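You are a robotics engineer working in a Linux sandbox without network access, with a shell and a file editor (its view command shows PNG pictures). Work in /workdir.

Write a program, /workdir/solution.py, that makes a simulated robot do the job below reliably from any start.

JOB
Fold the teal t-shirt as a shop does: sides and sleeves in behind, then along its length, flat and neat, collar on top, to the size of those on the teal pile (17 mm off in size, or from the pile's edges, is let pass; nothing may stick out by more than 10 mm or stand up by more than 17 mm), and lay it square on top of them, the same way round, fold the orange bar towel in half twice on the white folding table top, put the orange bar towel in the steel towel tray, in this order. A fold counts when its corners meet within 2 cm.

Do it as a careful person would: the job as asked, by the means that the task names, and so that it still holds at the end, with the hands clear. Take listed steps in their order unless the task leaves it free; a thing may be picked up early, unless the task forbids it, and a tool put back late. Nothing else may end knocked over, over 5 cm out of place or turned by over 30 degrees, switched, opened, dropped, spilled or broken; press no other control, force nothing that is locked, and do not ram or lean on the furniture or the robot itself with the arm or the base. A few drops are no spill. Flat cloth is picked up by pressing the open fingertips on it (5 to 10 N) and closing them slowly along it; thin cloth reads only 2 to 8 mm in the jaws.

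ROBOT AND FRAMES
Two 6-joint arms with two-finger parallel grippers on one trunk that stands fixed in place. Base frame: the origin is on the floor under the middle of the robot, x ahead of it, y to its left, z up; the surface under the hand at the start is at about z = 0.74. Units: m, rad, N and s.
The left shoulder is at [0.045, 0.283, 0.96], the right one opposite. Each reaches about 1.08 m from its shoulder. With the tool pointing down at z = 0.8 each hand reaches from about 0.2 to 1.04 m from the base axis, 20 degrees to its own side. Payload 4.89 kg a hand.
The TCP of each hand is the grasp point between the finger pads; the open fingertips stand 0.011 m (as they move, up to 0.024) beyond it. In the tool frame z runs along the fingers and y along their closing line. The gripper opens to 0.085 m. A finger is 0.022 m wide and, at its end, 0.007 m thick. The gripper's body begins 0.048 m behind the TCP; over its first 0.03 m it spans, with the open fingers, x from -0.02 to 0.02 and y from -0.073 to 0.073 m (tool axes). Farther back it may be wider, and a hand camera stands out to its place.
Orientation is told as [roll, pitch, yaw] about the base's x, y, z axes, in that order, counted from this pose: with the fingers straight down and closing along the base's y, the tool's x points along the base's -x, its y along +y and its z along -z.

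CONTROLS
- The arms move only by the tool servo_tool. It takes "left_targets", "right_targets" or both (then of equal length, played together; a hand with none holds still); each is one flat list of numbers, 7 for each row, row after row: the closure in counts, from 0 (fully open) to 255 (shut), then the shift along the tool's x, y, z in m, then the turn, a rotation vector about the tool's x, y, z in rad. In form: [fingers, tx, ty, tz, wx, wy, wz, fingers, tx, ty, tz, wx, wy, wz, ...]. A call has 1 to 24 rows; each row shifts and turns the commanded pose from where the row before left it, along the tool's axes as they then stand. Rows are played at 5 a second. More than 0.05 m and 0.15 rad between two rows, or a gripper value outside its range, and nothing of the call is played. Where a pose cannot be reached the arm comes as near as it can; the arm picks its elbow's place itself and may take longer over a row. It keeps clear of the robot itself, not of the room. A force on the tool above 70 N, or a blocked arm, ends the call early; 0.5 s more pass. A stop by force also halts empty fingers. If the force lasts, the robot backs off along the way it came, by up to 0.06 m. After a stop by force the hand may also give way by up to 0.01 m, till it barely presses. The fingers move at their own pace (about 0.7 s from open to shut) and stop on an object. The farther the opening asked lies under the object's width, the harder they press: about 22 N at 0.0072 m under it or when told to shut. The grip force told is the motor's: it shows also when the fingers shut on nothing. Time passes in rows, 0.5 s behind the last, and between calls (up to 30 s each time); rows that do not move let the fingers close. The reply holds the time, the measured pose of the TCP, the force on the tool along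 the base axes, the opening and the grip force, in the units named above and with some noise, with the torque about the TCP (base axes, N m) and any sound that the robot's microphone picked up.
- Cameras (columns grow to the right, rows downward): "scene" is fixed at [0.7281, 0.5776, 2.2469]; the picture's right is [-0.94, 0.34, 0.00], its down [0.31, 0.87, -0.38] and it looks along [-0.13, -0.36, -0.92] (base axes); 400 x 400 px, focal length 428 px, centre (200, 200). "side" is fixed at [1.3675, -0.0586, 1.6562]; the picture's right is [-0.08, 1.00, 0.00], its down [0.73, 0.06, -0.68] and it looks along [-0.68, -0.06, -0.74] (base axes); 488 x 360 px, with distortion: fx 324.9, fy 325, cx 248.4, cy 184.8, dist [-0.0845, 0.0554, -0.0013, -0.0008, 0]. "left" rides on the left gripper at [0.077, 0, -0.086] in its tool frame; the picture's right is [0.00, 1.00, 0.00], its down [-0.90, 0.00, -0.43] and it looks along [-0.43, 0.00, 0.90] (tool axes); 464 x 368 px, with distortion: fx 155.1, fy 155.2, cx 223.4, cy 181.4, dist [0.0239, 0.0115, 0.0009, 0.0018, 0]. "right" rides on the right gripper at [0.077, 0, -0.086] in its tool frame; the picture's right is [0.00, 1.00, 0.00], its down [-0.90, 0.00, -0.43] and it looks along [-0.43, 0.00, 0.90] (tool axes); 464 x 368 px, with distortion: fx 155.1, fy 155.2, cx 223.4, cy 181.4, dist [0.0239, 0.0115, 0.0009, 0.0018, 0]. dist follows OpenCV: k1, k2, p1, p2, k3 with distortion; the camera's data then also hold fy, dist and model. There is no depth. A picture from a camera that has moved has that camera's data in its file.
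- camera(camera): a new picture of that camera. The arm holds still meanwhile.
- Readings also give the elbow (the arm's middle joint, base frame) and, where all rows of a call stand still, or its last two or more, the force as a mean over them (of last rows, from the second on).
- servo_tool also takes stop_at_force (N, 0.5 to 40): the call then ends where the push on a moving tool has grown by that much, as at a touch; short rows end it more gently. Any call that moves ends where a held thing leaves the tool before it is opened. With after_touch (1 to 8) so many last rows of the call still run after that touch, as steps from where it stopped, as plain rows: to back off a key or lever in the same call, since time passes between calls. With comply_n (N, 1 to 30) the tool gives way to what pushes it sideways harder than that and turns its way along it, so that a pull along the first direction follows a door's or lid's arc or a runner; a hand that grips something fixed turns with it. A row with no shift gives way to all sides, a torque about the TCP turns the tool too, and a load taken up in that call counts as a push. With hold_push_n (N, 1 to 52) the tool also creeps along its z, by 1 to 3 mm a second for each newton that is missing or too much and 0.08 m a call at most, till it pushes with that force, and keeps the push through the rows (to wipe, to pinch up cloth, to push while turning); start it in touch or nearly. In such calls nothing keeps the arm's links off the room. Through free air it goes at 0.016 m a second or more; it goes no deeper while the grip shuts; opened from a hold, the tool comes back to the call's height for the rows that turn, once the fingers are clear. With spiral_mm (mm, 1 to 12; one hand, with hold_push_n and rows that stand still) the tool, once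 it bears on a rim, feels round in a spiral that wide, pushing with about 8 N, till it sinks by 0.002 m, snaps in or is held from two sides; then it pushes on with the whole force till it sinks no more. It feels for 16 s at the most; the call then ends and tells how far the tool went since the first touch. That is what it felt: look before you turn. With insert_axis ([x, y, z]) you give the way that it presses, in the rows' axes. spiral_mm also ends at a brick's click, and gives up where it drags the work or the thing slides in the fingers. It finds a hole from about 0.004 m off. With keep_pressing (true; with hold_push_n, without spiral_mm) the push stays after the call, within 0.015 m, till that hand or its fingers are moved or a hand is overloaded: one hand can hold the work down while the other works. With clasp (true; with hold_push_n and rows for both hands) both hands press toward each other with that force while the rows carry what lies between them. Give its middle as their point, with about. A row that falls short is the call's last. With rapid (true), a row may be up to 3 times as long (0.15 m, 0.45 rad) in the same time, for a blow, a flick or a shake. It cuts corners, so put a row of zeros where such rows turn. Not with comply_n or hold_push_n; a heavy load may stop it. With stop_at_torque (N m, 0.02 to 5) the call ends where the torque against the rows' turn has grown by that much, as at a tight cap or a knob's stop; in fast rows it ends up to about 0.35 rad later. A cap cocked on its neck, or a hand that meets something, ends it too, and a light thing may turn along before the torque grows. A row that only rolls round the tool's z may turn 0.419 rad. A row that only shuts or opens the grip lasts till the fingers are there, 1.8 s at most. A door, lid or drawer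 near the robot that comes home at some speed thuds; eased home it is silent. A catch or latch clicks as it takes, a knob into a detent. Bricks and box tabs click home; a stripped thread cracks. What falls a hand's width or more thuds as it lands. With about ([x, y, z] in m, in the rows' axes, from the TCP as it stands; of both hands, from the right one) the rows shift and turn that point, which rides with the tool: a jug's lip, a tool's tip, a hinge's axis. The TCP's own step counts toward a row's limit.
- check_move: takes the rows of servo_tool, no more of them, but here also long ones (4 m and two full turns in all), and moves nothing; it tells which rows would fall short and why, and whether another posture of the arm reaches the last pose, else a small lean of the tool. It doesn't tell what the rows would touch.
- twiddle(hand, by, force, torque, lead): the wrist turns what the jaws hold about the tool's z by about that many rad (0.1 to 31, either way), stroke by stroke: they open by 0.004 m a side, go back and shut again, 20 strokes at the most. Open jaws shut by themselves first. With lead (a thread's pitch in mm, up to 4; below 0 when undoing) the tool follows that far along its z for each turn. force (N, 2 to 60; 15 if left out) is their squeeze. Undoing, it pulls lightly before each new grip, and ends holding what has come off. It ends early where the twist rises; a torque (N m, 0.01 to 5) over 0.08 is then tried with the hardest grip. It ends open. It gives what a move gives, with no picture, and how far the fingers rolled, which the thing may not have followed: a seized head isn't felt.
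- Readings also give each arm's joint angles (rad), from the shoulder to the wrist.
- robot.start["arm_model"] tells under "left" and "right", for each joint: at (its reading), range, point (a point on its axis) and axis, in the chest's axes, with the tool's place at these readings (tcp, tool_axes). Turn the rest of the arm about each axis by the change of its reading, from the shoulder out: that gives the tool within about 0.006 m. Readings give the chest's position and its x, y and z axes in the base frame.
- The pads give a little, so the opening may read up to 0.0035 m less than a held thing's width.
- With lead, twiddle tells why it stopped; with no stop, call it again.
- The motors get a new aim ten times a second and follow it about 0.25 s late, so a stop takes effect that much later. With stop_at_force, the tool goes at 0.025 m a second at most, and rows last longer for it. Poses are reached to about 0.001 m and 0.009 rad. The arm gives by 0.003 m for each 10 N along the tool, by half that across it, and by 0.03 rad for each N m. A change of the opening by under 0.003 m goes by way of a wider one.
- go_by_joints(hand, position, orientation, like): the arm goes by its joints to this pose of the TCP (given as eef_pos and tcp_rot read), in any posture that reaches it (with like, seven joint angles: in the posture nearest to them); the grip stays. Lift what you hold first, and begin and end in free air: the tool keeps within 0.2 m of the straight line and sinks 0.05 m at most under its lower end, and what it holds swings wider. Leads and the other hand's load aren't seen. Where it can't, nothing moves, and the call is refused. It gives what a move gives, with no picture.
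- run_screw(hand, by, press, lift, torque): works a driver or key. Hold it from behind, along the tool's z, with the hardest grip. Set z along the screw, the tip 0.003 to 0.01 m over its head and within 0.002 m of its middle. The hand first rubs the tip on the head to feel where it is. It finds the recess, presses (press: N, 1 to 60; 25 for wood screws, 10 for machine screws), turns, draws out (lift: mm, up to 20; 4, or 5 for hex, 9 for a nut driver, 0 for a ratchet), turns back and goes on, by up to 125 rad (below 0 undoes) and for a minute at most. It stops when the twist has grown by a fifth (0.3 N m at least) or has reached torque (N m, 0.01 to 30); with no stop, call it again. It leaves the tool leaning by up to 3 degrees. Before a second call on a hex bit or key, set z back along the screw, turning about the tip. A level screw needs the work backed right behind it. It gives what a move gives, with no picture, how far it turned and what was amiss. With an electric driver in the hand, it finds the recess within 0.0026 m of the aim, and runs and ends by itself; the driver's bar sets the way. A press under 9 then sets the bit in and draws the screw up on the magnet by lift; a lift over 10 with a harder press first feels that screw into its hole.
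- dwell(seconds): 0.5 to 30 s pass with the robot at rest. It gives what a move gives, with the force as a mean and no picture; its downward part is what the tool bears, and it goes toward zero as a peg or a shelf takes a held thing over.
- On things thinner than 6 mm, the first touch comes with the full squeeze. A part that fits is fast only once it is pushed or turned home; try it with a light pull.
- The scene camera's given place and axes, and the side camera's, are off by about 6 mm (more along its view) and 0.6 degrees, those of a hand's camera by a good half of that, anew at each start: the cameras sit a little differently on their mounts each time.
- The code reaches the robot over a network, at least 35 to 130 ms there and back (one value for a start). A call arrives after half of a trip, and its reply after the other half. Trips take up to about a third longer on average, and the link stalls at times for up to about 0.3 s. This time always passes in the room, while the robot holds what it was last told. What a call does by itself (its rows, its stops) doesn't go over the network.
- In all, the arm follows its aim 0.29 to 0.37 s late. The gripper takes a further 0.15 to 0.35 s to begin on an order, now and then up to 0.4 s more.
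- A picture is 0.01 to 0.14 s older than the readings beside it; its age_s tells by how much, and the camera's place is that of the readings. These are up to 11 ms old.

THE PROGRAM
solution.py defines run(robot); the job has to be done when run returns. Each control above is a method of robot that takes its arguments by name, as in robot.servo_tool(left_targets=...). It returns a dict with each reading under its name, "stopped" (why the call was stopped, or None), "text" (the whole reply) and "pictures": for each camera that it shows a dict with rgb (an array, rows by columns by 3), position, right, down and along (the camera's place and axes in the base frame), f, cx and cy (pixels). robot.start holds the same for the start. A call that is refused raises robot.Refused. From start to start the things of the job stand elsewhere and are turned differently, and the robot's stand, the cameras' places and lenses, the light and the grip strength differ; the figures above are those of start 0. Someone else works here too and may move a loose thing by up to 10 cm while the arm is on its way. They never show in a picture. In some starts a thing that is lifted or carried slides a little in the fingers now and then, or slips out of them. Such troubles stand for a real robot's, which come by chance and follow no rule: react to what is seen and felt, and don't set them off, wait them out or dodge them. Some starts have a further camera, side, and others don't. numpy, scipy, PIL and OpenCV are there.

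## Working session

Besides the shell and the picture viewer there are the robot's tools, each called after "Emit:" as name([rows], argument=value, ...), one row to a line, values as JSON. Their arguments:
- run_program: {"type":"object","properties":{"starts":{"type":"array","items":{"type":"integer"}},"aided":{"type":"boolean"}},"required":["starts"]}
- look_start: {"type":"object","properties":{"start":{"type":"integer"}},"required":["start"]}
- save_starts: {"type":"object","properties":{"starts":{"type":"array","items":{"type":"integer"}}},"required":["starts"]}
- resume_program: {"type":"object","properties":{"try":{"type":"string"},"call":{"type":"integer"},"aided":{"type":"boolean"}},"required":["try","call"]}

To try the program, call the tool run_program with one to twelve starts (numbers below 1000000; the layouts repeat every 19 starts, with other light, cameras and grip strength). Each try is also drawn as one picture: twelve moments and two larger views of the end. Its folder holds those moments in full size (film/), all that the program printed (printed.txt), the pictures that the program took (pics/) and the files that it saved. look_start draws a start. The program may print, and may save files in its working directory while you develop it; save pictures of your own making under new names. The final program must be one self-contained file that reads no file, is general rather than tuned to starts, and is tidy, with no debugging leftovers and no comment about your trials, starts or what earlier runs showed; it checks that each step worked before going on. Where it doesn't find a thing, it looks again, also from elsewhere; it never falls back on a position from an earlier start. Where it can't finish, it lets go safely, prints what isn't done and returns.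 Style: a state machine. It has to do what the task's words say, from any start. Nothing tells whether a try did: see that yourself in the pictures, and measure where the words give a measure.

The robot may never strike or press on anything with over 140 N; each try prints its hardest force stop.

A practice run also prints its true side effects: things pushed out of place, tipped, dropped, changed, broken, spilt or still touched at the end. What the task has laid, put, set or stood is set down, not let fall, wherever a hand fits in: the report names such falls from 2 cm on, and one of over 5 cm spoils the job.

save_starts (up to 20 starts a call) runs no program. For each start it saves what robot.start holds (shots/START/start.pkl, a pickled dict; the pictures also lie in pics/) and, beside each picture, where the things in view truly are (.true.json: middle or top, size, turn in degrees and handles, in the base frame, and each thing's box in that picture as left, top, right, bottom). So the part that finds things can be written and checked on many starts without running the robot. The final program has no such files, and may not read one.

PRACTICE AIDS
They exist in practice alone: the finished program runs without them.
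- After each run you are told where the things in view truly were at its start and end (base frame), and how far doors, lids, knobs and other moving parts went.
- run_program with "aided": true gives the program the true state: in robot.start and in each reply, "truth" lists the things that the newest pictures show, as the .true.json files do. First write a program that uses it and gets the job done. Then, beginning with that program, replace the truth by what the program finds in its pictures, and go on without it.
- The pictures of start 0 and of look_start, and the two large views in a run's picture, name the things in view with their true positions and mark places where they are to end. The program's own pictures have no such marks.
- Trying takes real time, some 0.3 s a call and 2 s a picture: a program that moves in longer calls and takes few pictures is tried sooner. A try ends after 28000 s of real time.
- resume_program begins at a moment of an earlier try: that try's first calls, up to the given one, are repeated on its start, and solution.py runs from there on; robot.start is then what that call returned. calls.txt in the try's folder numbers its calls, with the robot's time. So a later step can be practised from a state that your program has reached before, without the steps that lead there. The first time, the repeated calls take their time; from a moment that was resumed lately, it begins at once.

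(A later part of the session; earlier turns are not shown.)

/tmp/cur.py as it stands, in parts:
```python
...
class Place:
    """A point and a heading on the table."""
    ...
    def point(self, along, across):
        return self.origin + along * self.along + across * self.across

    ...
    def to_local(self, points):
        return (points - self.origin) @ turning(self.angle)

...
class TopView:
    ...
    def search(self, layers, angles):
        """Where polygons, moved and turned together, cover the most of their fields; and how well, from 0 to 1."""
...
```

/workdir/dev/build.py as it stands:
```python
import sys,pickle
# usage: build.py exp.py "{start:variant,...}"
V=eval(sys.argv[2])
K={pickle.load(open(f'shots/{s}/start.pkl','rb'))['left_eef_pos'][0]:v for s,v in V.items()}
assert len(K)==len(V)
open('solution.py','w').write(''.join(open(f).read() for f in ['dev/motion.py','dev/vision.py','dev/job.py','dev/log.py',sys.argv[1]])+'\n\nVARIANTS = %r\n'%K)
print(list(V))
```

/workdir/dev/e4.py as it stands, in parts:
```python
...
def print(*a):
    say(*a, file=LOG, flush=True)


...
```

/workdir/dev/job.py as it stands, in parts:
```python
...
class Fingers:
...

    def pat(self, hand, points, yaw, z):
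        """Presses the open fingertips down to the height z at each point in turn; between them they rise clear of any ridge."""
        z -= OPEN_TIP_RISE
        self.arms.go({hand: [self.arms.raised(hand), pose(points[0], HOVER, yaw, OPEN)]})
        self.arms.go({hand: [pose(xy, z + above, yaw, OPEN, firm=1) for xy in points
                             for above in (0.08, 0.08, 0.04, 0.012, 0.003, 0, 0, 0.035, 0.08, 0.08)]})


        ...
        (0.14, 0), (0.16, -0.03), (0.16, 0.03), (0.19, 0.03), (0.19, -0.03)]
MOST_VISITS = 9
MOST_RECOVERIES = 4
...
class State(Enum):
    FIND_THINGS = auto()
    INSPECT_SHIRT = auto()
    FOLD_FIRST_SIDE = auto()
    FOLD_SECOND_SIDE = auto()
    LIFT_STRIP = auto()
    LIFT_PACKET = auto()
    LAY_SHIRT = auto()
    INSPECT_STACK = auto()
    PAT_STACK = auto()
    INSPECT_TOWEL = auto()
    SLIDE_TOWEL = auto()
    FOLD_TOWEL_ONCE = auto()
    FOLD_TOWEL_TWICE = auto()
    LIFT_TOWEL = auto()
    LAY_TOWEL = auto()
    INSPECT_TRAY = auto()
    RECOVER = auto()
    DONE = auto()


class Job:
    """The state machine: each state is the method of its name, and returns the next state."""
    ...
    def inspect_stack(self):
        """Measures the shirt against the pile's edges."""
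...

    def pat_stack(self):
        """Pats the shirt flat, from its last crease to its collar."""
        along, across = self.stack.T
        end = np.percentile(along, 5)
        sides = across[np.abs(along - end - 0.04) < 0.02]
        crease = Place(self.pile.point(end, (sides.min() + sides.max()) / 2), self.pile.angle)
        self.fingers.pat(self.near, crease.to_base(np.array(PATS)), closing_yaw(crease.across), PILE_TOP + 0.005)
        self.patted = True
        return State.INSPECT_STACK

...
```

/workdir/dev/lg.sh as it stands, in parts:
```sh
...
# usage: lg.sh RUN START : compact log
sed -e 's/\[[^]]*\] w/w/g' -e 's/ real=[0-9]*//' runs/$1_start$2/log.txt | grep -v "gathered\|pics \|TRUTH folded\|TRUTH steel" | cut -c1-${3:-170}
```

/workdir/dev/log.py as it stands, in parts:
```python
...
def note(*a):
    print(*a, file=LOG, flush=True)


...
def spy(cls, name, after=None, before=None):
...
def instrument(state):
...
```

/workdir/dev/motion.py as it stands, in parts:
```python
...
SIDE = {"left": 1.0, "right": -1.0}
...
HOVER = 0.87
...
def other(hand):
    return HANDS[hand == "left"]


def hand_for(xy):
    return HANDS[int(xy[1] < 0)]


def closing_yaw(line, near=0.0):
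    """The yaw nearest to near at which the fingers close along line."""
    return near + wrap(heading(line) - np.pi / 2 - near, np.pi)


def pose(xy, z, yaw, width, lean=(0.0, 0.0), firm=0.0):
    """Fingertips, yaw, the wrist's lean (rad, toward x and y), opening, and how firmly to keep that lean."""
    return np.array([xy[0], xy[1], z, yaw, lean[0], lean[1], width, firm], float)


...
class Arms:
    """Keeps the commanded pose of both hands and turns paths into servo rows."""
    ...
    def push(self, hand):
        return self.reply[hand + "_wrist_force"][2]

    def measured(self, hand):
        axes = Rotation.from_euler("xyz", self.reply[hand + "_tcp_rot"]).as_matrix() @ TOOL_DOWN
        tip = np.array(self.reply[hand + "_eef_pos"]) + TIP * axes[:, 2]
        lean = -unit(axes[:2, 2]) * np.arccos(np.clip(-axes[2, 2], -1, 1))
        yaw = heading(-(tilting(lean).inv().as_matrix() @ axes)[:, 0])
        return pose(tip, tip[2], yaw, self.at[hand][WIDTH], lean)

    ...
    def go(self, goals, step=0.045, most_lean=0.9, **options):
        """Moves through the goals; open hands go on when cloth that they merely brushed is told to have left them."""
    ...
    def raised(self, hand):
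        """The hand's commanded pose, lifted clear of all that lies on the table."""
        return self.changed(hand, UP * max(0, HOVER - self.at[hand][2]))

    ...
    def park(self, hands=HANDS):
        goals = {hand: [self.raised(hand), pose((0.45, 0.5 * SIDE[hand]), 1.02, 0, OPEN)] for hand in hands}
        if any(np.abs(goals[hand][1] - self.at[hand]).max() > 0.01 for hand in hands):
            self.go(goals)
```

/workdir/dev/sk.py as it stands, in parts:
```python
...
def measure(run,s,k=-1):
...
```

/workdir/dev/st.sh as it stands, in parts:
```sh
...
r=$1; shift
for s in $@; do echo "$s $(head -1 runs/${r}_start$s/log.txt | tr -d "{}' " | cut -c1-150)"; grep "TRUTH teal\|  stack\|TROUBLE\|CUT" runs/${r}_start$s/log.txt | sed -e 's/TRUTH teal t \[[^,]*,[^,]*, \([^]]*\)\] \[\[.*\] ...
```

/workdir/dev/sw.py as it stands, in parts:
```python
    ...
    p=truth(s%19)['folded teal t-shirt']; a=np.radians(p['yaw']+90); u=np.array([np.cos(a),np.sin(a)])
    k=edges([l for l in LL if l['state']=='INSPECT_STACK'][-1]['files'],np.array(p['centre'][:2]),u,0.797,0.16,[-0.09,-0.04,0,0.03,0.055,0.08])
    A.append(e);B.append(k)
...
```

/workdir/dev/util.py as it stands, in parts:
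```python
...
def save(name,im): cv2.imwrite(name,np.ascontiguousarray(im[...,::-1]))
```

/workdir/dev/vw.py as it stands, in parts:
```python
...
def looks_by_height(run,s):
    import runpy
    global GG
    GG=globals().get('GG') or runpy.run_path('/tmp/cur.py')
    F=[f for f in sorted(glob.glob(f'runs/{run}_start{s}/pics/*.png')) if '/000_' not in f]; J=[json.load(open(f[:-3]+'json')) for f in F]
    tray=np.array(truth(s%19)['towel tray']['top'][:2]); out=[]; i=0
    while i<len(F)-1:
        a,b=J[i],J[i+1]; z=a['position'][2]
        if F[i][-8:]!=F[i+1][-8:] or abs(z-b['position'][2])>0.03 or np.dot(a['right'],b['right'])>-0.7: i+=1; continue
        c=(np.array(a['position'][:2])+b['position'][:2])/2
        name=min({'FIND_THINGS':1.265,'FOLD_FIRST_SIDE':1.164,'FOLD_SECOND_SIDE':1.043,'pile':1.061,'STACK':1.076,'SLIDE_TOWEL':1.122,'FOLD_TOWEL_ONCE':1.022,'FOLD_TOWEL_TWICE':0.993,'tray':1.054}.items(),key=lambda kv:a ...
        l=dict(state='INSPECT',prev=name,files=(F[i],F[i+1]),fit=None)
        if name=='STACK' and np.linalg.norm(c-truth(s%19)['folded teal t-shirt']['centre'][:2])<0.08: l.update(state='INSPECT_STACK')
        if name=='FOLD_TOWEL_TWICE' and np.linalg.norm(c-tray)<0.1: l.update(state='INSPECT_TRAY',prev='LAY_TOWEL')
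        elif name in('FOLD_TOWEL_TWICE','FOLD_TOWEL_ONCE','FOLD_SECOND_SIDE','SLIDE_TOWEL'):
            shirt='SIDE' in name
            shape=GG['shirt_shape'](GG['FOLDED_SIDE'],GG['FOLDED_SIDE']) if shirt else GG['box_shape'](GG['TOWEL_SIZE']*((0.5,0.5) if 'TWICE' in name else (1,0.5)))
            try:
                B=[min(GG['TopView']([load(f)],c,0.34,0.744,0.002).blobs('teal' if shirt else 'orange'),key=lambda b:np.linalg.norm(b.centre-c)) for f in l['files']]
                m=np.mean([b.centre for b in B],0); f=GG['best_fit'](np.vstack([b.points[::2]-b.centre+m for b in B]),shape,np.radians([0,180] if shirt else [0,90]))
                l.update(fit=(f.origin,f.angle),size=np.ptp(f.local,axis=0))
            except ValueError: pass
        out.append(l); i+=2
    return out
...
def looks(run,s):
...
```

View /workdir/dev/o.png

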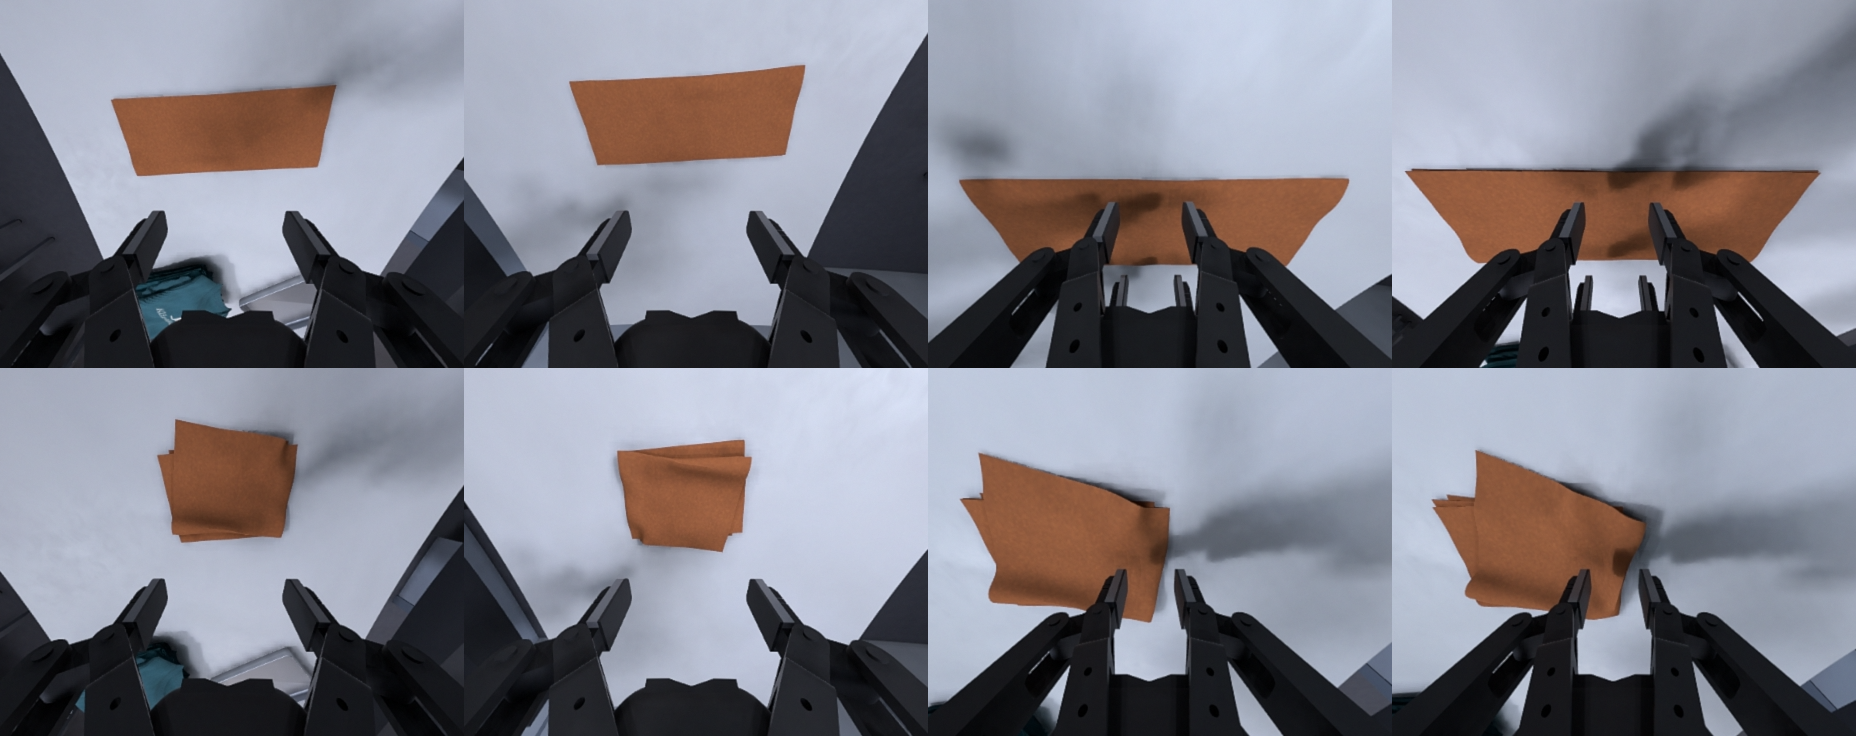

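```bash
cd /workdir; for s in 228 229 231 232 234 235 236 237 241 242 244 246; do sed -n '/^FOLD_TOWEL_TWICE/,/^INSPECT_TOWEL/p' runs/020_start$s/log.txt | sed -e 's/\[[^]]*\] w/w/g' -e 's/ real=[0-9]*//' -e 's/ Fz[-0-9.]*//g' | grep -v "shift\|INSPECT" | tr -s ' ' | tr '\n' ';' | cut -c17-330; echo; done; cat > dev/dur.py <<'EOF'
import sys,glob,json
for d in sorted(glob.glob(f'runs/{sys.argv[1]}_start*')):
    C=[l.split() for l in open(d+'/calls.txt')]; T=[float(c[1]) for c in C]; K=[c[3] for c in C]
    two=[i for i in range(len(K)-1) if K[i]==K[i+1]=='camera']; i=two[int(sys.argv[2])]+2; j=K.index('camera',i)
    print(d,[round(T[k]-T[k-1],1) for k in range(i,j)])
EOF
python dev/dur.py 023 -1
```

```text
 t=296.1; gathered t=310.0 | l w15.8 f0; shut t=315.8 | l w7.2 f5; rebite t=318.5 | l w3.3 f39; carried t=319.6 | l w3.3 f38; shut t=323.9 | r w5.2 f24; carried t=328.2 | l w3.3 f39 | r w5.2 f25;

 t=295.4; gathered t=310.1 | r w14.0 f1; shut t=315.9 | r w6.9 f8; rebite t=318.5 | r w4.4 f19; carried t=319.7 | r w4.4 f19; shut t=323.6 | l w5.0 f22; carried t=328.0 | r w4.4 f19 | l w5.0 f22;

 t=312.2; gathered t=326.4 | l w15.7 f1; shut t=332.2 | l w6.3 f9; rebite t=335.4 | l w3.0 f30; carried t=336.6 | l w3.0 f30; shut t=340.0 | r w4.8 f30; carried t=344.4 | l w3.0 f30 | r w4.4 f29;

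 t=291.6; gathered t=306.0 | l w14.5 f0; shut t=307.9 | l w3.8 f25; carried t=309.0 | l w3.8 f24; shut t=312.4 | r w4.5 f25; carried t=316.7 | l w3.8 f25 | r w4.5 f25;

 t=300.6; gathered t=314.5 | l w14.6 f1; shut t=320.3 | l w6.1 f3; rebite t=323.3 | l w3.7 f31; carried t=324.5 | l w3.7 f31; shut t=328.1 | r w5.1 f31; carried t=332.5 | l w3.7 f31 | r w5.1 f31;

 t=263.4; gathered t=276.8 | r w15.5 f0; shut t=279.2 | r w3.0 f43; carried t=280.3 | r w3.0 f44; shut t=283.2 | l w5.0 f44; carried t=287.7 | r w3.0 f44 | l w4.5 f44;

 t=300.7; gathered t=314.2 | l w15.6 f1; shut t=319.9 | l w6.6 f8; rebite t=322.5 | l w4.0 f25; carried t=323.6 | l w4.0 f25; shut t=326.5 | r w4.8 f25; carried t=330.8 | l w4.0 f25 | r w4.8 f25;

 t=285.5; gathered t=299.5 | l w14.0 f1; shut t=305.2 | l w6.3 f7; rebite t=307.6 | l w3.5 f32; carried t=308.7 | l w3.5 f32; shut t=312.0 | r w4.9 f32; carried t=316.4 | l w3.1 f32 | r w4.9 f32;

 t=287.2; gathered t=301.2 | l w15.5 f0; shut t=303.1 | l w3.3 f40; carried t=304.4 | l w3.3 f40; shut t=308.2 | r w5.1 f6; rebite t=309.7 | r w4.3 f40; carried t=314.1 | l w3.3 f40 | r w4.3 f40;

 t=295.1; gathered t=308.8 | l w16.1 f2; shut t=311.0 | l w4.2 f22; carried t=312.2 | l w4.2 f23; shut t=314.9 | r w5.2 f23; carried t=319.3 | l w4.2 f22 | r w5.2 f23;

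 t=285.0; gathered t=297.5 | l w15.0 f0; shut t=299.6 | l w3.1 f39; carried t=300.8 | l w3.1 f39; shut t=303.9 | r w4.8 f39; carried t=308.2 | l w3.1 f39 | r w4.8 f38;

 t=295.9; gathered t=309.1 | l w15.1 f1; shut t=314.8 | l w8.1 f4; rebite t=316.9 | l w4.3 f20; carried t=318.0 | l w4.3 f20; shut t=322.0 | r w4.9 f20; carried t=326.3 | l w4.3 f20 | r w4.9 f20;

runs/023_start1007 [1.3, 4.0, 5.7, 2.6, 1.1, 1.0, 1.7, 4.3, 1.4, 1.7, 3.2, 1.5]
runs/023_start1008 [1.3, 3.1, 1.6, 1.2, 1.1, 2.6, 4.4, 1.3, 1.8, 3.3, 2.4]
runs/023_start1010 [1.4, 3.2, 1.7, 1.1, 1.2, 1.7, 4.3, 1.6, 1.7, 3.6, 2.2]
runs/023_start1011 [1.4, 4.2, 5.8, 3.5, 1.2, 1.2, 2.0, 4.4, 1.8, 1.9, 3.5, 1.6]
runs/023_start1012 [1.3, 4.1, 5.7, 3.1, 1.3, 1.1, 2.3, 4.3, 1.5, 2.5, 3.5, 2.3]
runs/023_start1014 [1.5, 4.2, 5.7, 1.8, 1.2, 1.2, 2.3, 4.4, 1.4, 1.8, 3.5, 1.8]
runs/023_start1015 [3.1, 4.1]
runs/023_start1017 [1.3, 3.7, 1.5, 1.7, 1.1, 1.1, 2.5, 4.3, 1.3, 1.7, 3.5, 1.7]
runs/023_start1018 [1.4, 3.6, 1.5, 1.1, 1.2, 5.7, 1.5, 5.3, 1.4, 1.7, 3.5, 1.6]
runs/023_start1019 [1.4, 3.3, 2.0, 1.1, 1.2, 1.7, 4.4, 1.4, 1.8, 3.3, 1.5]
runs/023_start1020 [1.4, 3.2, 2.6, 1.1, 1.2, 1.8, 4.4, 1.5, 1.9, 3.4, 1.6]
runs/023_start1023 [1.4, 4.2, 5.6, 6.5, 2.5, 1.1, 1.0, 2.5, 2.5, 4.2, 1.5, 1.7, 3.2, 1.5]
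```

```bash
cd /workdir; python - <<'EOF'
from PIL import Image; import numpy as np,glob,re
rows=[]
for s in (17,8,14,13):
    L=open(f'runs/017_start{s}/log.txt').read(); F=[f for f in sorted(glob.glob(f'runs/017_start{s}/pics/*.png')) if '/000_' not in f]
    D=dict(re.findall(r'laypics (\w+) (\d+)',L)); h=re.search(r'LIFT_STRIP.*?hoverpics (\d+)',L,re.S)[1]
    rows.append(np.hstack([np.array(Image.open(F[int(k)]).convert('RGB').crop((83,20,363,300)).resize((448,448),Image.LANCZOS)) for k in (D['top'],D['landed'],D.get('taut',D['both']),D['both'])]))
Image.fromarray(np.vstack(rows)).save('dev/o.png')
EOF
```

```text
(no output)
```

View /workdir/dev/o.png

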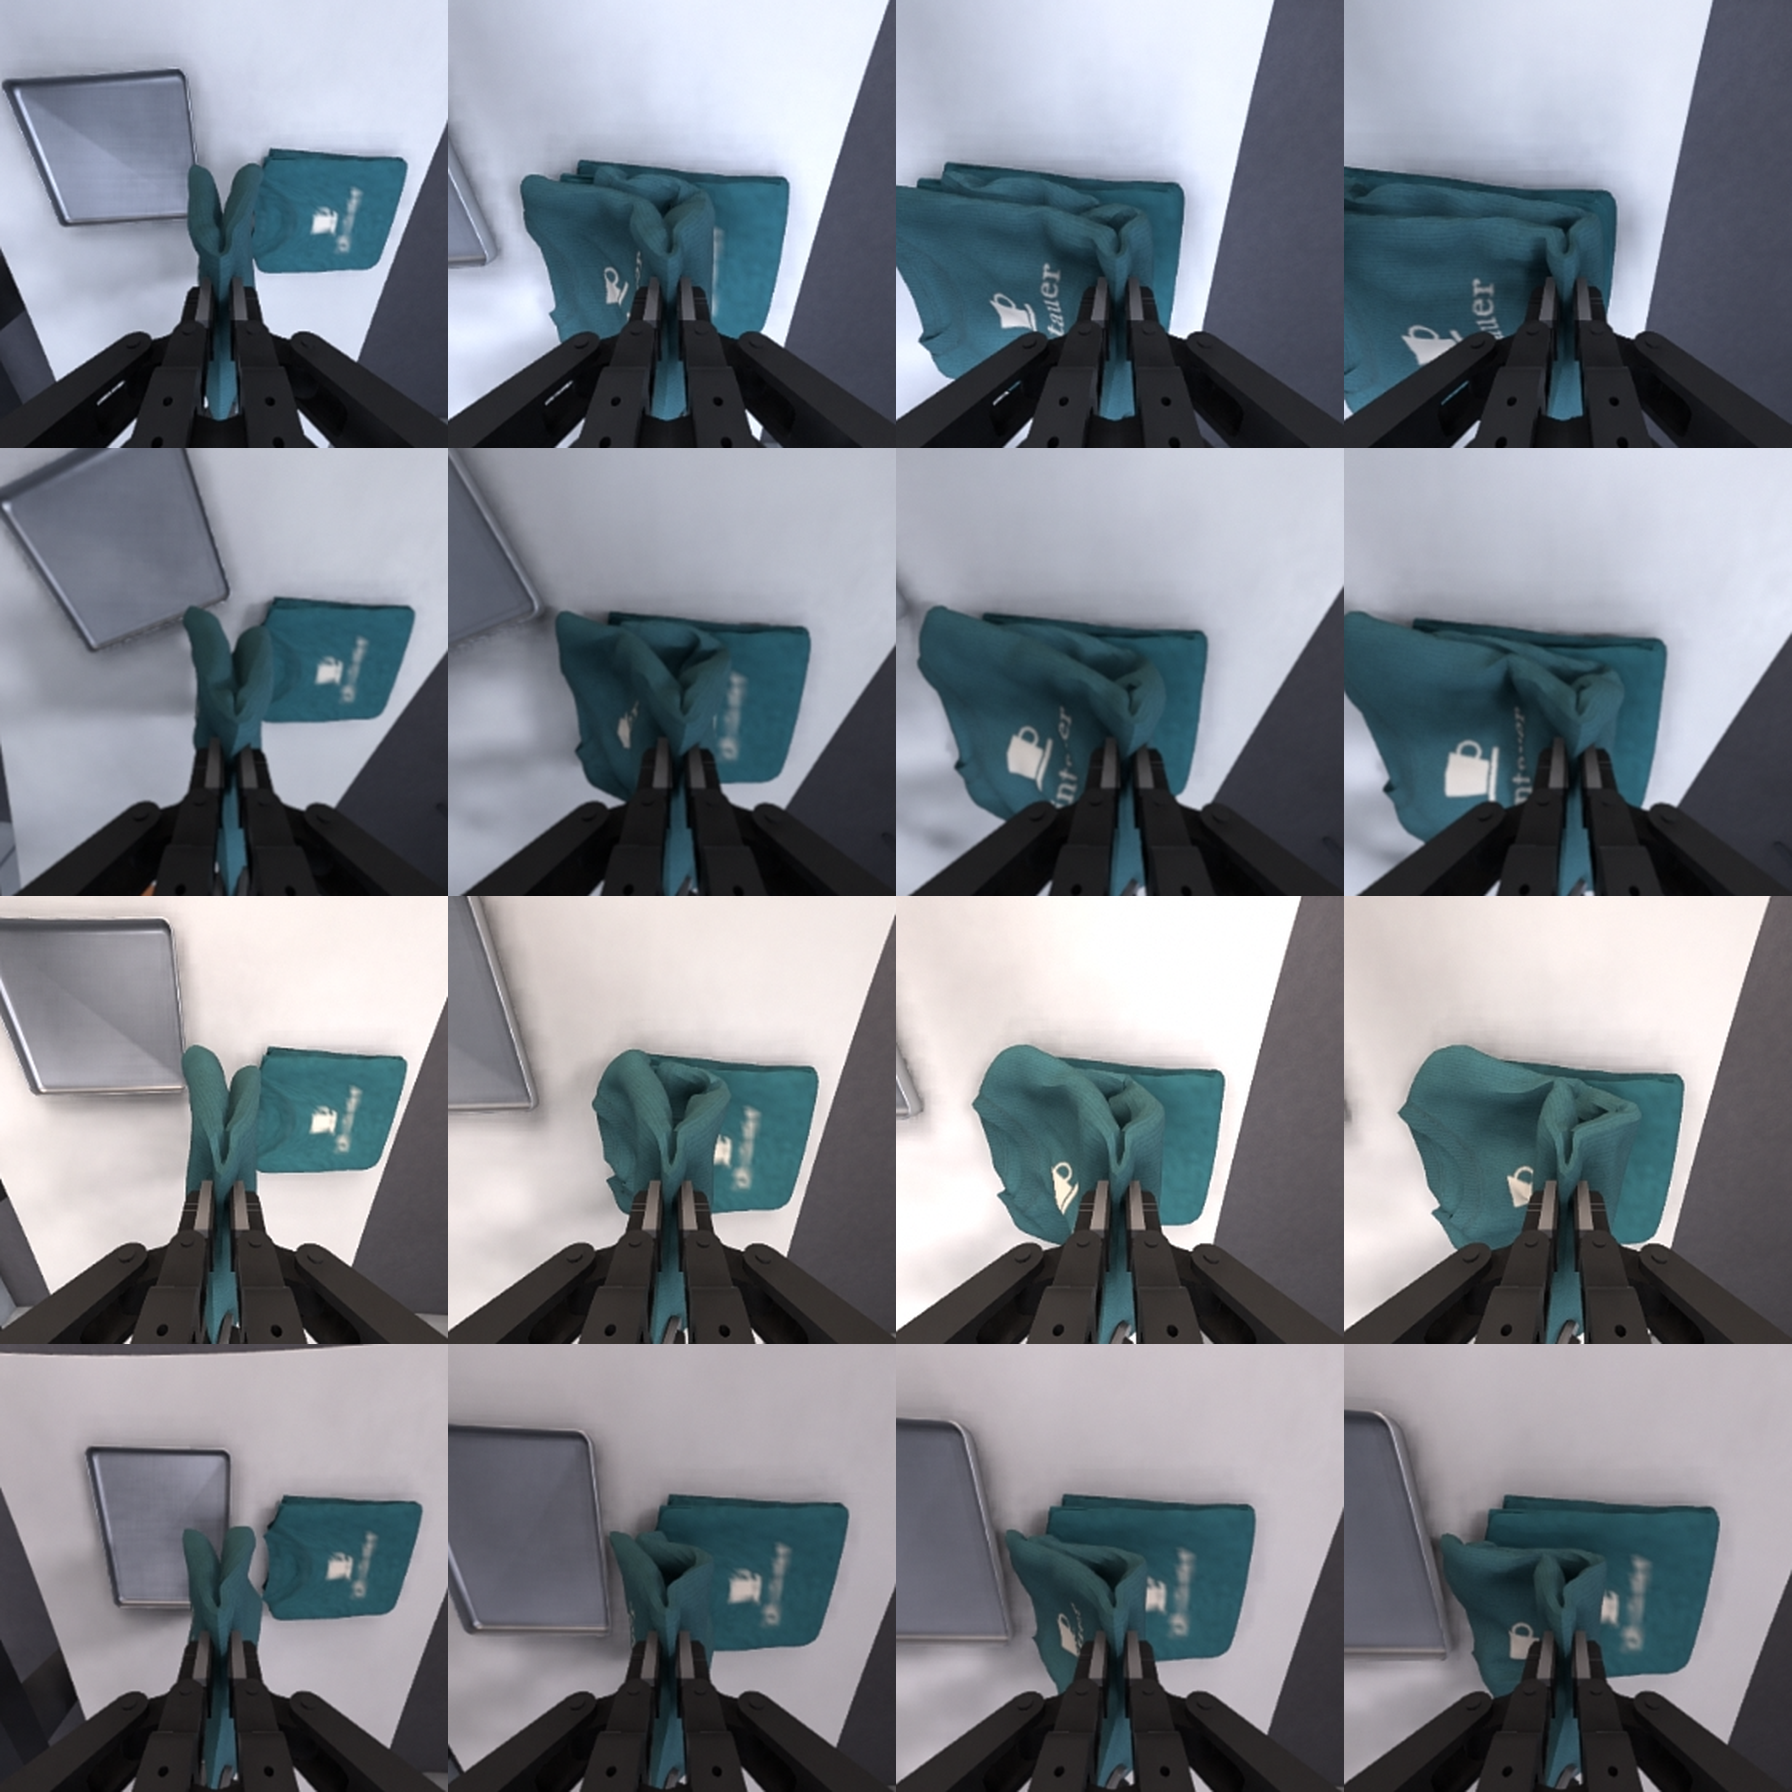

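```bash
cd /workdir; cat > dev/sq.py <<'EOF'
import sys; sys.path.insert(0,'dev')
from sk import *
for run,S in zip(sys.argv[1::2],sys.argv[2::2]):
  for s in eval(S):
    r=measure(run,s)[0]; L=open(f'runs/{run}_start{s}/log.txt').read()
    blk=re.search(r'^LIFT_STRIP.*?^LAY_SHIRT',L,re.S|re.M)[0]
    g=[l for l in blk.split('\n') if 'gathered' in l][0]; c=[l for l in blk.split('\n') if 'carried' in l][-1]
    P=[np.array(eval(x)) for x in re.findall(r'\| . (\[.*?\])',g)]; W=re.findall(r'\] w(\S+) f(\S+)',c); G=re.findall(r'\] w(\S+) f(\S+) Fz(\S+)',g); H=re.findall(r'\| (.) \[',g)
    l=[l for l in looks(run,s) if l['prev']=='FOLD_SECOND_SIDE'][-1]; o,a=l['fit']; u=np.array([np.cos(a),np.sin(a)])
    print(run,'%4d'%s,'cw %5.1f x %5.1f y %5.1f'%(r[2],r[0],r[1]),H,'along',[round(1000*(p[:2]-o)@u,1) for p in P],'lean',[round(p[4:6]@u,3) for p in P],'z',[p[2] for p in P],W,G,'rebite' in blk,blk.count('gathered'))
EOF
python dev/sq.py 017 "[0,13,14,15,16,17,18,2,3,6,8,9]" 020 "[228,229,231,232,234,235,236,237,241,242,244,246]" | sed -e "s/np.float64//g; s/[()']//g" | sort -k4 -n
```

```text
017    6 cw  -2.8 x   1.4 y  -7.1 [l, r] along [220.5, 219.2] lean [0.002, 0.001] z [0.745, 0.745] [6.7, 15, 7.1, 25] [15.2, 2, 4.0, 15.7, 3, 6.0] False 1
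017   16 cw  -2.6 x   4.2 y  -7.6 [l, r] along [218.1, 219.1] lean [0.003, -0.001] z [0.745, 0.745] [6.0, 21, 7.0, 14] [16.3, 1, 6.1, 16.5, 2, 6.9] True 1
017    9 cw  -0.9 x  -0.3 y -10.5 [l, r] along [218.2, 220.1] lean [0.004, 0.003] z [0.745, 0.745] [6.7, 21, 7.0, 21] [15.2, 2, 6.7, 16.0, 3, 6.9] False 1
017   18 cw  -0.8 x   3.7 y  -3.7 [l, r] along [219.0, 220.5] lean [0.002, 0.004] z [0.745, 0.745] [6.0, 23, 6.2, 27] [15.9, 2, 6.4, 16.3, 3, 6.5] False 1
017   17 cw  -0.5 x   0.6 y -12.8 [l, r] along [219.2, 219.2] lean [-0.001, -0.0] z [0.745, 0.745] [7.2, 19, 6.3, 33] [16.4, 1, 7.1, 16.2, 1, 6.4] True 1
020  229 cw  -0.1 x   4.6 y  -9.4 [l, r] along [219.7, 220.0] lean [-0.007, -0.004] z [0.745, 0.745] [6.4, 24, 5.8, 22] [14.7, 3, 7.1, 15.0, 4, 7.4] True 1
020  236 cw  -0.1 x  -6.3 y  -8.9 [l, r] along [221.0, 220.5] lean [0.002, 0.005] z [0.745, 0.745] [7.1, 18, 6.5, 21] [15.7, 2, 6.4, 16.0, 3, 6.8] True 1
020  231 cw   0.1 x  -0.5 y  -7.1 [l, r] along [220.2, 221.0] lean [0.005, 0.004] z [0.745, 0.745] [5.5, 30, 6.1, 24] [16.0, 2, 6.0, 15.6, 3, 6.0] True 1
020  244 cw   0.1 x   6.9 y  -5.3 [l, r] along [220.7, 221.4] lean [0.003, 0.002] z [0.745, 0.745] [6.8, 19, 7.6, 16] [15.4, 2, 4.3, 15.7, 4, 6.7] False 1
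020  246 cw   0.4 x   7.4 y -17.7 [l, r] along [219.9, 218.3] lean [0.007, 0.007] z [0.745, 0.745] [6.2, 14, 7.7, 14] [16.1, 0, 6.2, 15.3, 3, 6.2] False 1
020  232 cw   0.6 x   2.1 y -18.5 [l, r] along [219.5, 219.7] lean [0.004, 0.007] z [0.745, 0.745] [6.8, 24, 7.1, 22] [15.2, 2, 6.2, 15.8, 3, 6.5] True 1
020  235 cw   0.6 x  -8.8 y  -9.9 [l, r] along [220.5, 220.6] lean [0.0, -0.003] z [0.745, 0.745] [6.0, 16, 7.3, 22] [16.1, 2, 6.2, 16.0, 2, 5.3] False 1
020  241 cw   0.6 x   7.4 y  -6.6 [l, r] along [219.3, 218.6] lean [-0.001, 0.005] z [0.745, 0.745] [6.8, 32, 6.3, 13] [15.2, 2, 6.2, 15.4, 2, 5.8] True 1
017    2 cw   1.0 x   6.9 y  -6.6 [l, r] along [220.2, 218.1] lean [0.002, 0.0] z [0.745, 0.745] [7.3, 17, 6.6, 13] [16.4, 2, 4.8, 15.4, 2, 6.3] True 1
017   13 cw   1.0 x   6.0 y  -8.8 [l, r] along [218.6, 220.1] lean [0.004, 0.002] z [0.745, 0.745] [8.0, 15, 6.3, 14] [16.5, 3, 6.7, 16.6, 3, 6.7] True 1
020  237 cw   1.4 x   2.0 y  -1.2 [l, r] along [219.1, 218.9] lean [0.003, 0.003] z [0.744, 0.745] [6.5, 15, 6.5, 20] [14.9, 3, 6.9, 14.9, 3, 6.7] False 1
020  242 cw   1.4 x  -2.4 y  -7.6 [l, r] along [221.5, 219.6] lean [0.003, 0.005] z [0.745, 0.745] [6.8, 20, 7.6, 12] [16.5, 3, 5.0, 15.9, 2, 6.2] True 1
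017   14 cw   1.6 x   4.1 y -13.7 [l, r] along [219.4, 218.9] lean [0.0, 0.007] z [0.745, 0.745] [6.9, 14, 6.8, 16] [16.8, 3, 6.0, 16.7, 3, 6.7] False 1
020  228 cw   1.6 x   5.1 y  -9.3 [l, r] along [219.2, 219.7] lean [0.002, 0.001] z [0.745, 0.745] [6.5, 19, 5.8, 25] [15.9, 3, 7.4, 16.1, 2, 6.8] True 1
017   15 cw   1.9 x   5.9 y  -9.7 [l, r] along [219.9, 219.5] lean [0.004, 0.001] z [0.745, 0.745] [7.2, 16, 6.4, 16] [14.6, 2, 7.0, 15.3, 3, 6.9] False 1
017    3 cw   2.8 x   5.6 y  -5.8 [l, r] along [220.1, 219.2] lean [0.005, 0.001] z [0.745, 0.745] [7.0, 16, 6.5, 16] [15.5, 2, 6.1, 16.0, 3, 6.3] True 1
020  234 cw   2.8 x  17.3 y  -9.7 [l, r] along [219.4, 217.3] lean [0.003, 0.001] z [0.745, 0.745] [6.8, 31, 6.6, 20] [15.1, 3, 5.6, 14.8, 3, 6.6] True 1
017    0 cw   4.4 x   9.5 y  -2.9 [l, r] along [220.1, 218.5] lean [0.005, -0.001] z [0.745, 0.745] [6.7, 18, 6.7, 18] [15.3, 4, 6.0, 16.0, 3, 6.0] False 1
017    8 cw   5.0 x  10.6 y  -3.0 [l, r] along [219.1, 218.4] lean [0.002, 0.007] z [0.745, 0.745] [6.1, 16, 6.3, 16] [14.7, 4, 5.6, 15.1, 2, 6.0] False 1
```

```bash
cd /workdir; python - <<'EOF'
import sys; sys.path.insert(0,'dev')
from sk import *
from PIL import Image
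R=[]
for run,S in (('017',[0,13,14,15,16,17,18,2,3,6,8,9]),('020',[228,229,231,232,234,235,236,237,241,242,244,246]),('023',[1007,1008,1010,1011,1012,1014,1015,1017,1018,1019,1020,1023])):
  for s in S:
    F=[f for f in sorted(glob.glob(f'runs/{run}_start{s}/pics/*.png')) if '/000_' not in f]
    f=F[F.index([l for l in looks(run,s) if l['state']=='INSPECT_STACK'][0]['files'][0])-1]
    if run=='017': f=F[int(re.search(r'laypics top (\d+)',open(f'runs/{run}_start{s}/log.txt').read())[1])]
    r=measure(run,s)[0]; cw=r[2]+(1.15 if run=='023' else 0)
    im=np.array(Image.open(f).convert('RGB').crop((173,80,273,220)).resize((220,308),Image.LANCZOS))
    cv2.putText(im,'%d %.1f'%(s,cw),(4,16),0,0.6,(255,0,0),2); R.append((cw,im))
R.sort(key=lambda r:r[0]); I=[r[1] for r in R]
Image.fromarray(np.vstack([np.hstack(I[i:i+9]) for i in range(0,36,9)])).save('dev/o.png')
EOF
```

```text
(no output)
```

View /workdir/dev/o.png

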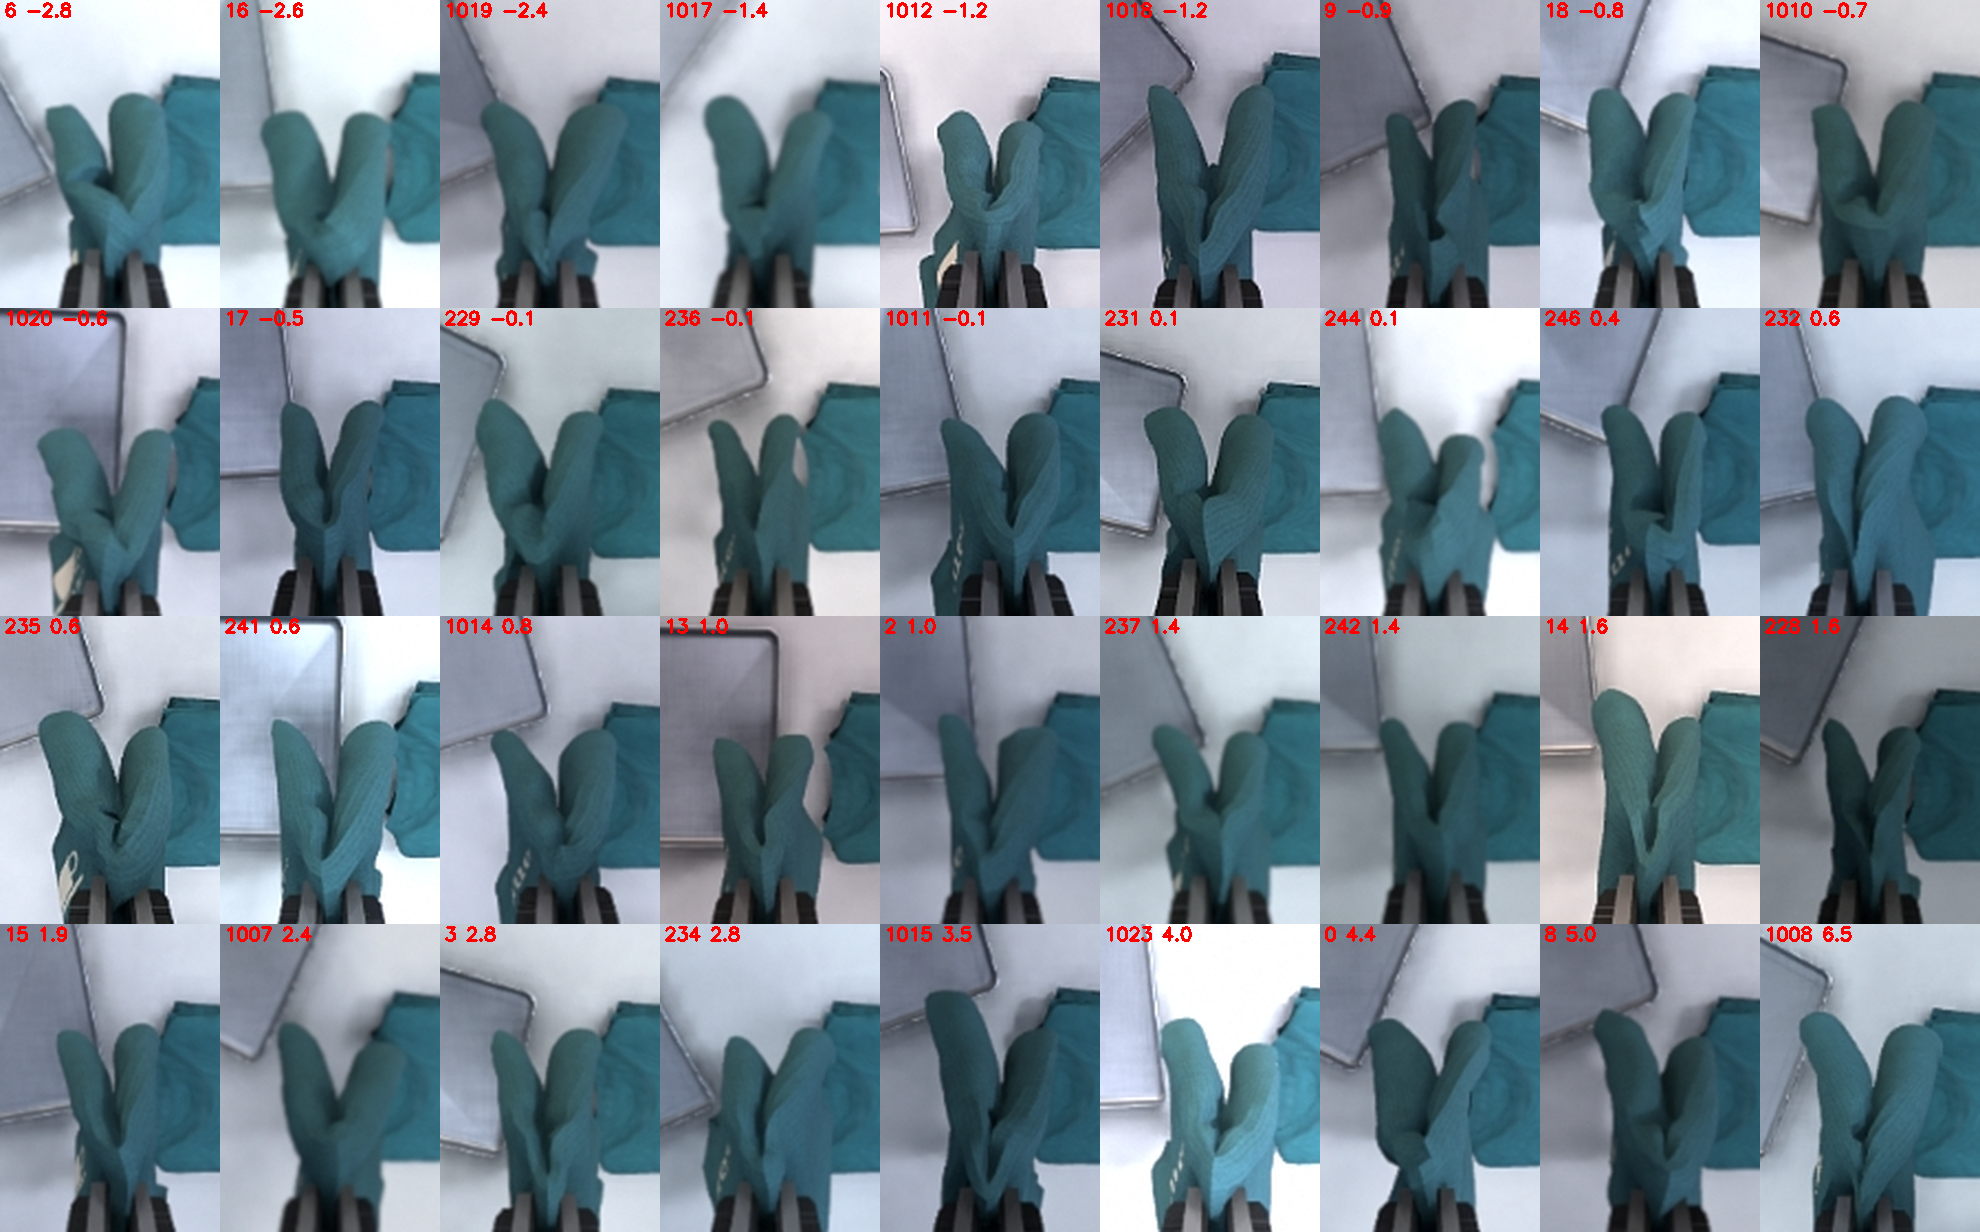

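```bash
cd /workdir; cat > dev/x10.py <<'EOF'


def prepare():
    pass


def run(robot):
    A = Arms(robot)
    p = [o for o in robot.start["truth"] if o["name"] == "folded teal t-shirt" and o["centre"][2] > 0.76][0]
    note(p)
    pile = Place(p["centre"][:2], np.radians(p["yaw"] + 90)); h = hand_for(pile.origin); yaw = closing_yaw(pile.across)
    A.park([other(h)])
    for along, across in ((0.05, 0.06), (0.05, 0.09), (0.05, 0.096), (0.05, 0.101), (0.05, -0.09), (0.05, -0.096), (0.05, -0.101), (-0.07, 0.093), (-0.07, 0.099)):
        xy = pile.point(along, across)
        A.go({h: [pose(xy, max(A.at[h][2], 0.8), yaw, 0), pose(xy, 0.8, yaw, 0, firm=1), pose(xy, 0.788, yaw, 0, firm=1)]})
        out = []
        for z in (0.784, 0.781, 0.778, 0.775, 0.772):
            A.go({h: [pose(xy, z, yaw, 0, firm=1)] * 4})
            out.append("%.4f:%.1f" % (A.measured(h)[2], A.push(h)))
            if A.push(h) > 8: break
        note(along, across, *out)
EOF
python dev/build.py dev/x10.py "{}"
```

```text
[]
```

Emit:
run_program(starts=[7], aided=true)

```text
start 7: the program ran to its end; ended at 87 s after 55 calls; force stops 0; side effects: none; picture: runs/024_start7/film.png
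truly, at the start (base frame, m): teal t-shirt middle [0.661, -0.05, 0.742]; orange bar towel middle [0.634, 0.403, 0.741]; white folding table top top [0.73, -0.05, 0.74], turned -90.0 degrees; towel tray top [0.846, -0.523, 0.744], turned 116.0 degrees; folded teal t-shirt middle [0.549, -0.399, 0.771], turned -81.0 degrees; folded teal t-shirt middle [0.551, -0.402, 0.75], turned -84.0 degrees
truly, at the end (base frame, m): teal t-shirt middle [0.661, -0.05, 0.742]; orange bar towel middle [0.634, 0.403, 0.741]; white folding table top top [0.73, -0.05, 0.74], turned -90.0 degrees; towel tray top [0.846, -0.523, 0.744], turned 116.0 degrees; folded teal t-shirt middle [0.529, -0.395, 0.75], turned -87.0 degrees; folded teal t-shirt middle [0.514, -0.432, 0.771], turned -99.0 degrees; steel towel tray middle [0.846, -0.523, 0.75], turned 116.0 degrees
```

```bash
cd /workdir; cat runs/024_start7/log.txt; cp dev/final_a.py solution.py
```

```text
{'name': 'folded teal t-shirt', 'centre': [0.549, -0.399, 0.771], 'size': [0.189, 0.229, 0.021], 'yaw': -81.0, 'tilt': 0, 'foot_top_z': [0.761, 0.782]}
0.05 0.06 0.7828:0.2 0.7800:0.3 0.7780:3.0 0.7763:6.3 0.7756:8.9
0.05 0.09 0.7829:0.2 0.7806:0.1 0.7780:3.3 0.7763:6.2 0.7747:8.7
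0.05 0.096 0.7836:-0.1 0.7817:0.7 0.7788:2.1 0.7759:3.2 0.7725:3.3
0.05 0.101 0.7840:0.4 0.7811:0.1 0.7780:-0.1 0.7750:1.0 0.7728:2.8
0.05 -0.09 0.7838:-0.1 0.7811:-0.1 0.7787:2.0 0.7767:5.0 0.7754:8.9
0.05 -0.096 0.7844:0.5 0.7814:0.1 0.7789:2.0 0.7763:5.4 0.7754:9.0
0.05 -0.101 0.7842:-0.6 0.7813:0.1 0.7786:2.2 0.7767:4.9 0.7754:9.5
-0.07 0.093 0.7842:0.0 0.7811:-0.2 0.7781:0.4 0.7747:0.0 0.7718:0.2
-0.07 0.099 0.7829:0.6 0.7800:0.7 0.7775:0.1 0.7748:0.6 0.7718:-0.9
```

```bash
cd /workdir; python - <<'EOF'
p='dev/job.py'; s=open(p).read()
def rep(a,b):
    global s
    assert s.count(a)==1,(a,s.count(a)); s=s.replace(a,b)
rep('''    def pat(self, hand, points, yaw, z):''','''    def nudge(self, hand, strokes, yaw, z):
        """Pushes the side of the fingers along each level stroke, and draws it back again."""
        def at(xy, above=0.0):
            return pose(xy, z + above, yaw, 0.02, firm=1)

        first, last = strokes[0][0], strokes[-1][0]
        self.arms.go({hand: [self.arms.raised(hand), pose(first, HOVER, yaw, 0.02), at(first, 0.04), at(first, 0.01), at(first)]})
        self.arms.go({hand: [at(xy) for start, end in strokes for xy in (start, start, end, end, end, start)]}, step=0.011)
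        self.arms.go({hand: [at(last, 0.04), pose(last, HOVER, yaw, 0.02)]})

    def pat(self, hand, points, yaw, z):''')
rep('''    def pat_stack(self):''','''    def square_stack(self):
        """Nudges in what bulges or peeps out at the shirt's sides."""
        along, across = self.stack.T
        for side in (1, -1):
            edges = {at: (side * across[np.abs(along - at) < 0.017]).max(initial=0) + FINGER_WIDTH / 2 for at in NUDGES}
            start, goal = max(edges.values()) + 0.012, NEAT_SIDE + FINGER_WIDTH / 2
            strokes = [(self.pile.point(at, side * start), self.pile.point(at, side * end))
                       for end in np.arange(goal, start, 0.009)[::-1] for at, edge in edges.items() if edge > end + 0.003]
            if strokes:
                self.fingers.nudge(self.near, strokes, closing_yaw(self.pile.along, -SIDE[self.near] * np.pi / 2), NUDGE_Z)
        self.squared = True
        return State.INSPECT_STACK

    def pat_stack(self):''')
rep('MOST_VISITS = 9','''NUDGES = (-0.04, -0.01, 0.02, 0.05, 0.08)
NEAT_SIDE = 0.085
NUDGE_Z = 0.782
FINGER_WIDTH = 0.022
MOST_VISITS = 9''')
rep('''    PAT_STACK = auto()''','''    SQUARE_STACK = auto()
    PAT_STACK = auto()''')
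open(p,'w').write(s)
EOF
cat > dev/x9.py <<'EOF'


def prepare():
    pass


def run(robot):
    job = Job(robot)
    job.pile = Place((0.5474, -0.3997), np.radians(9.0))
    job.near = hand_for(job.pile.origin); job.far = other(job.near); job.patted = False; job.towel_at = np.zeros(2)
    for state in State:
        if state is not State.DONE: instrument(state)
    spy(Fingers, "nudge", lambda s, o, hand, strokes, *a: note("   nudged", [job.pile.to_local(e).round(3).tolist() for _, e in strokes]))
    job.inspect_stack(); job.square_stack(); job.inspect_stack(); job.pat_stack(); job.inspect_stack()
EOF
python dev/build.py dev/x9.py "{}"
```

```text
[]
```

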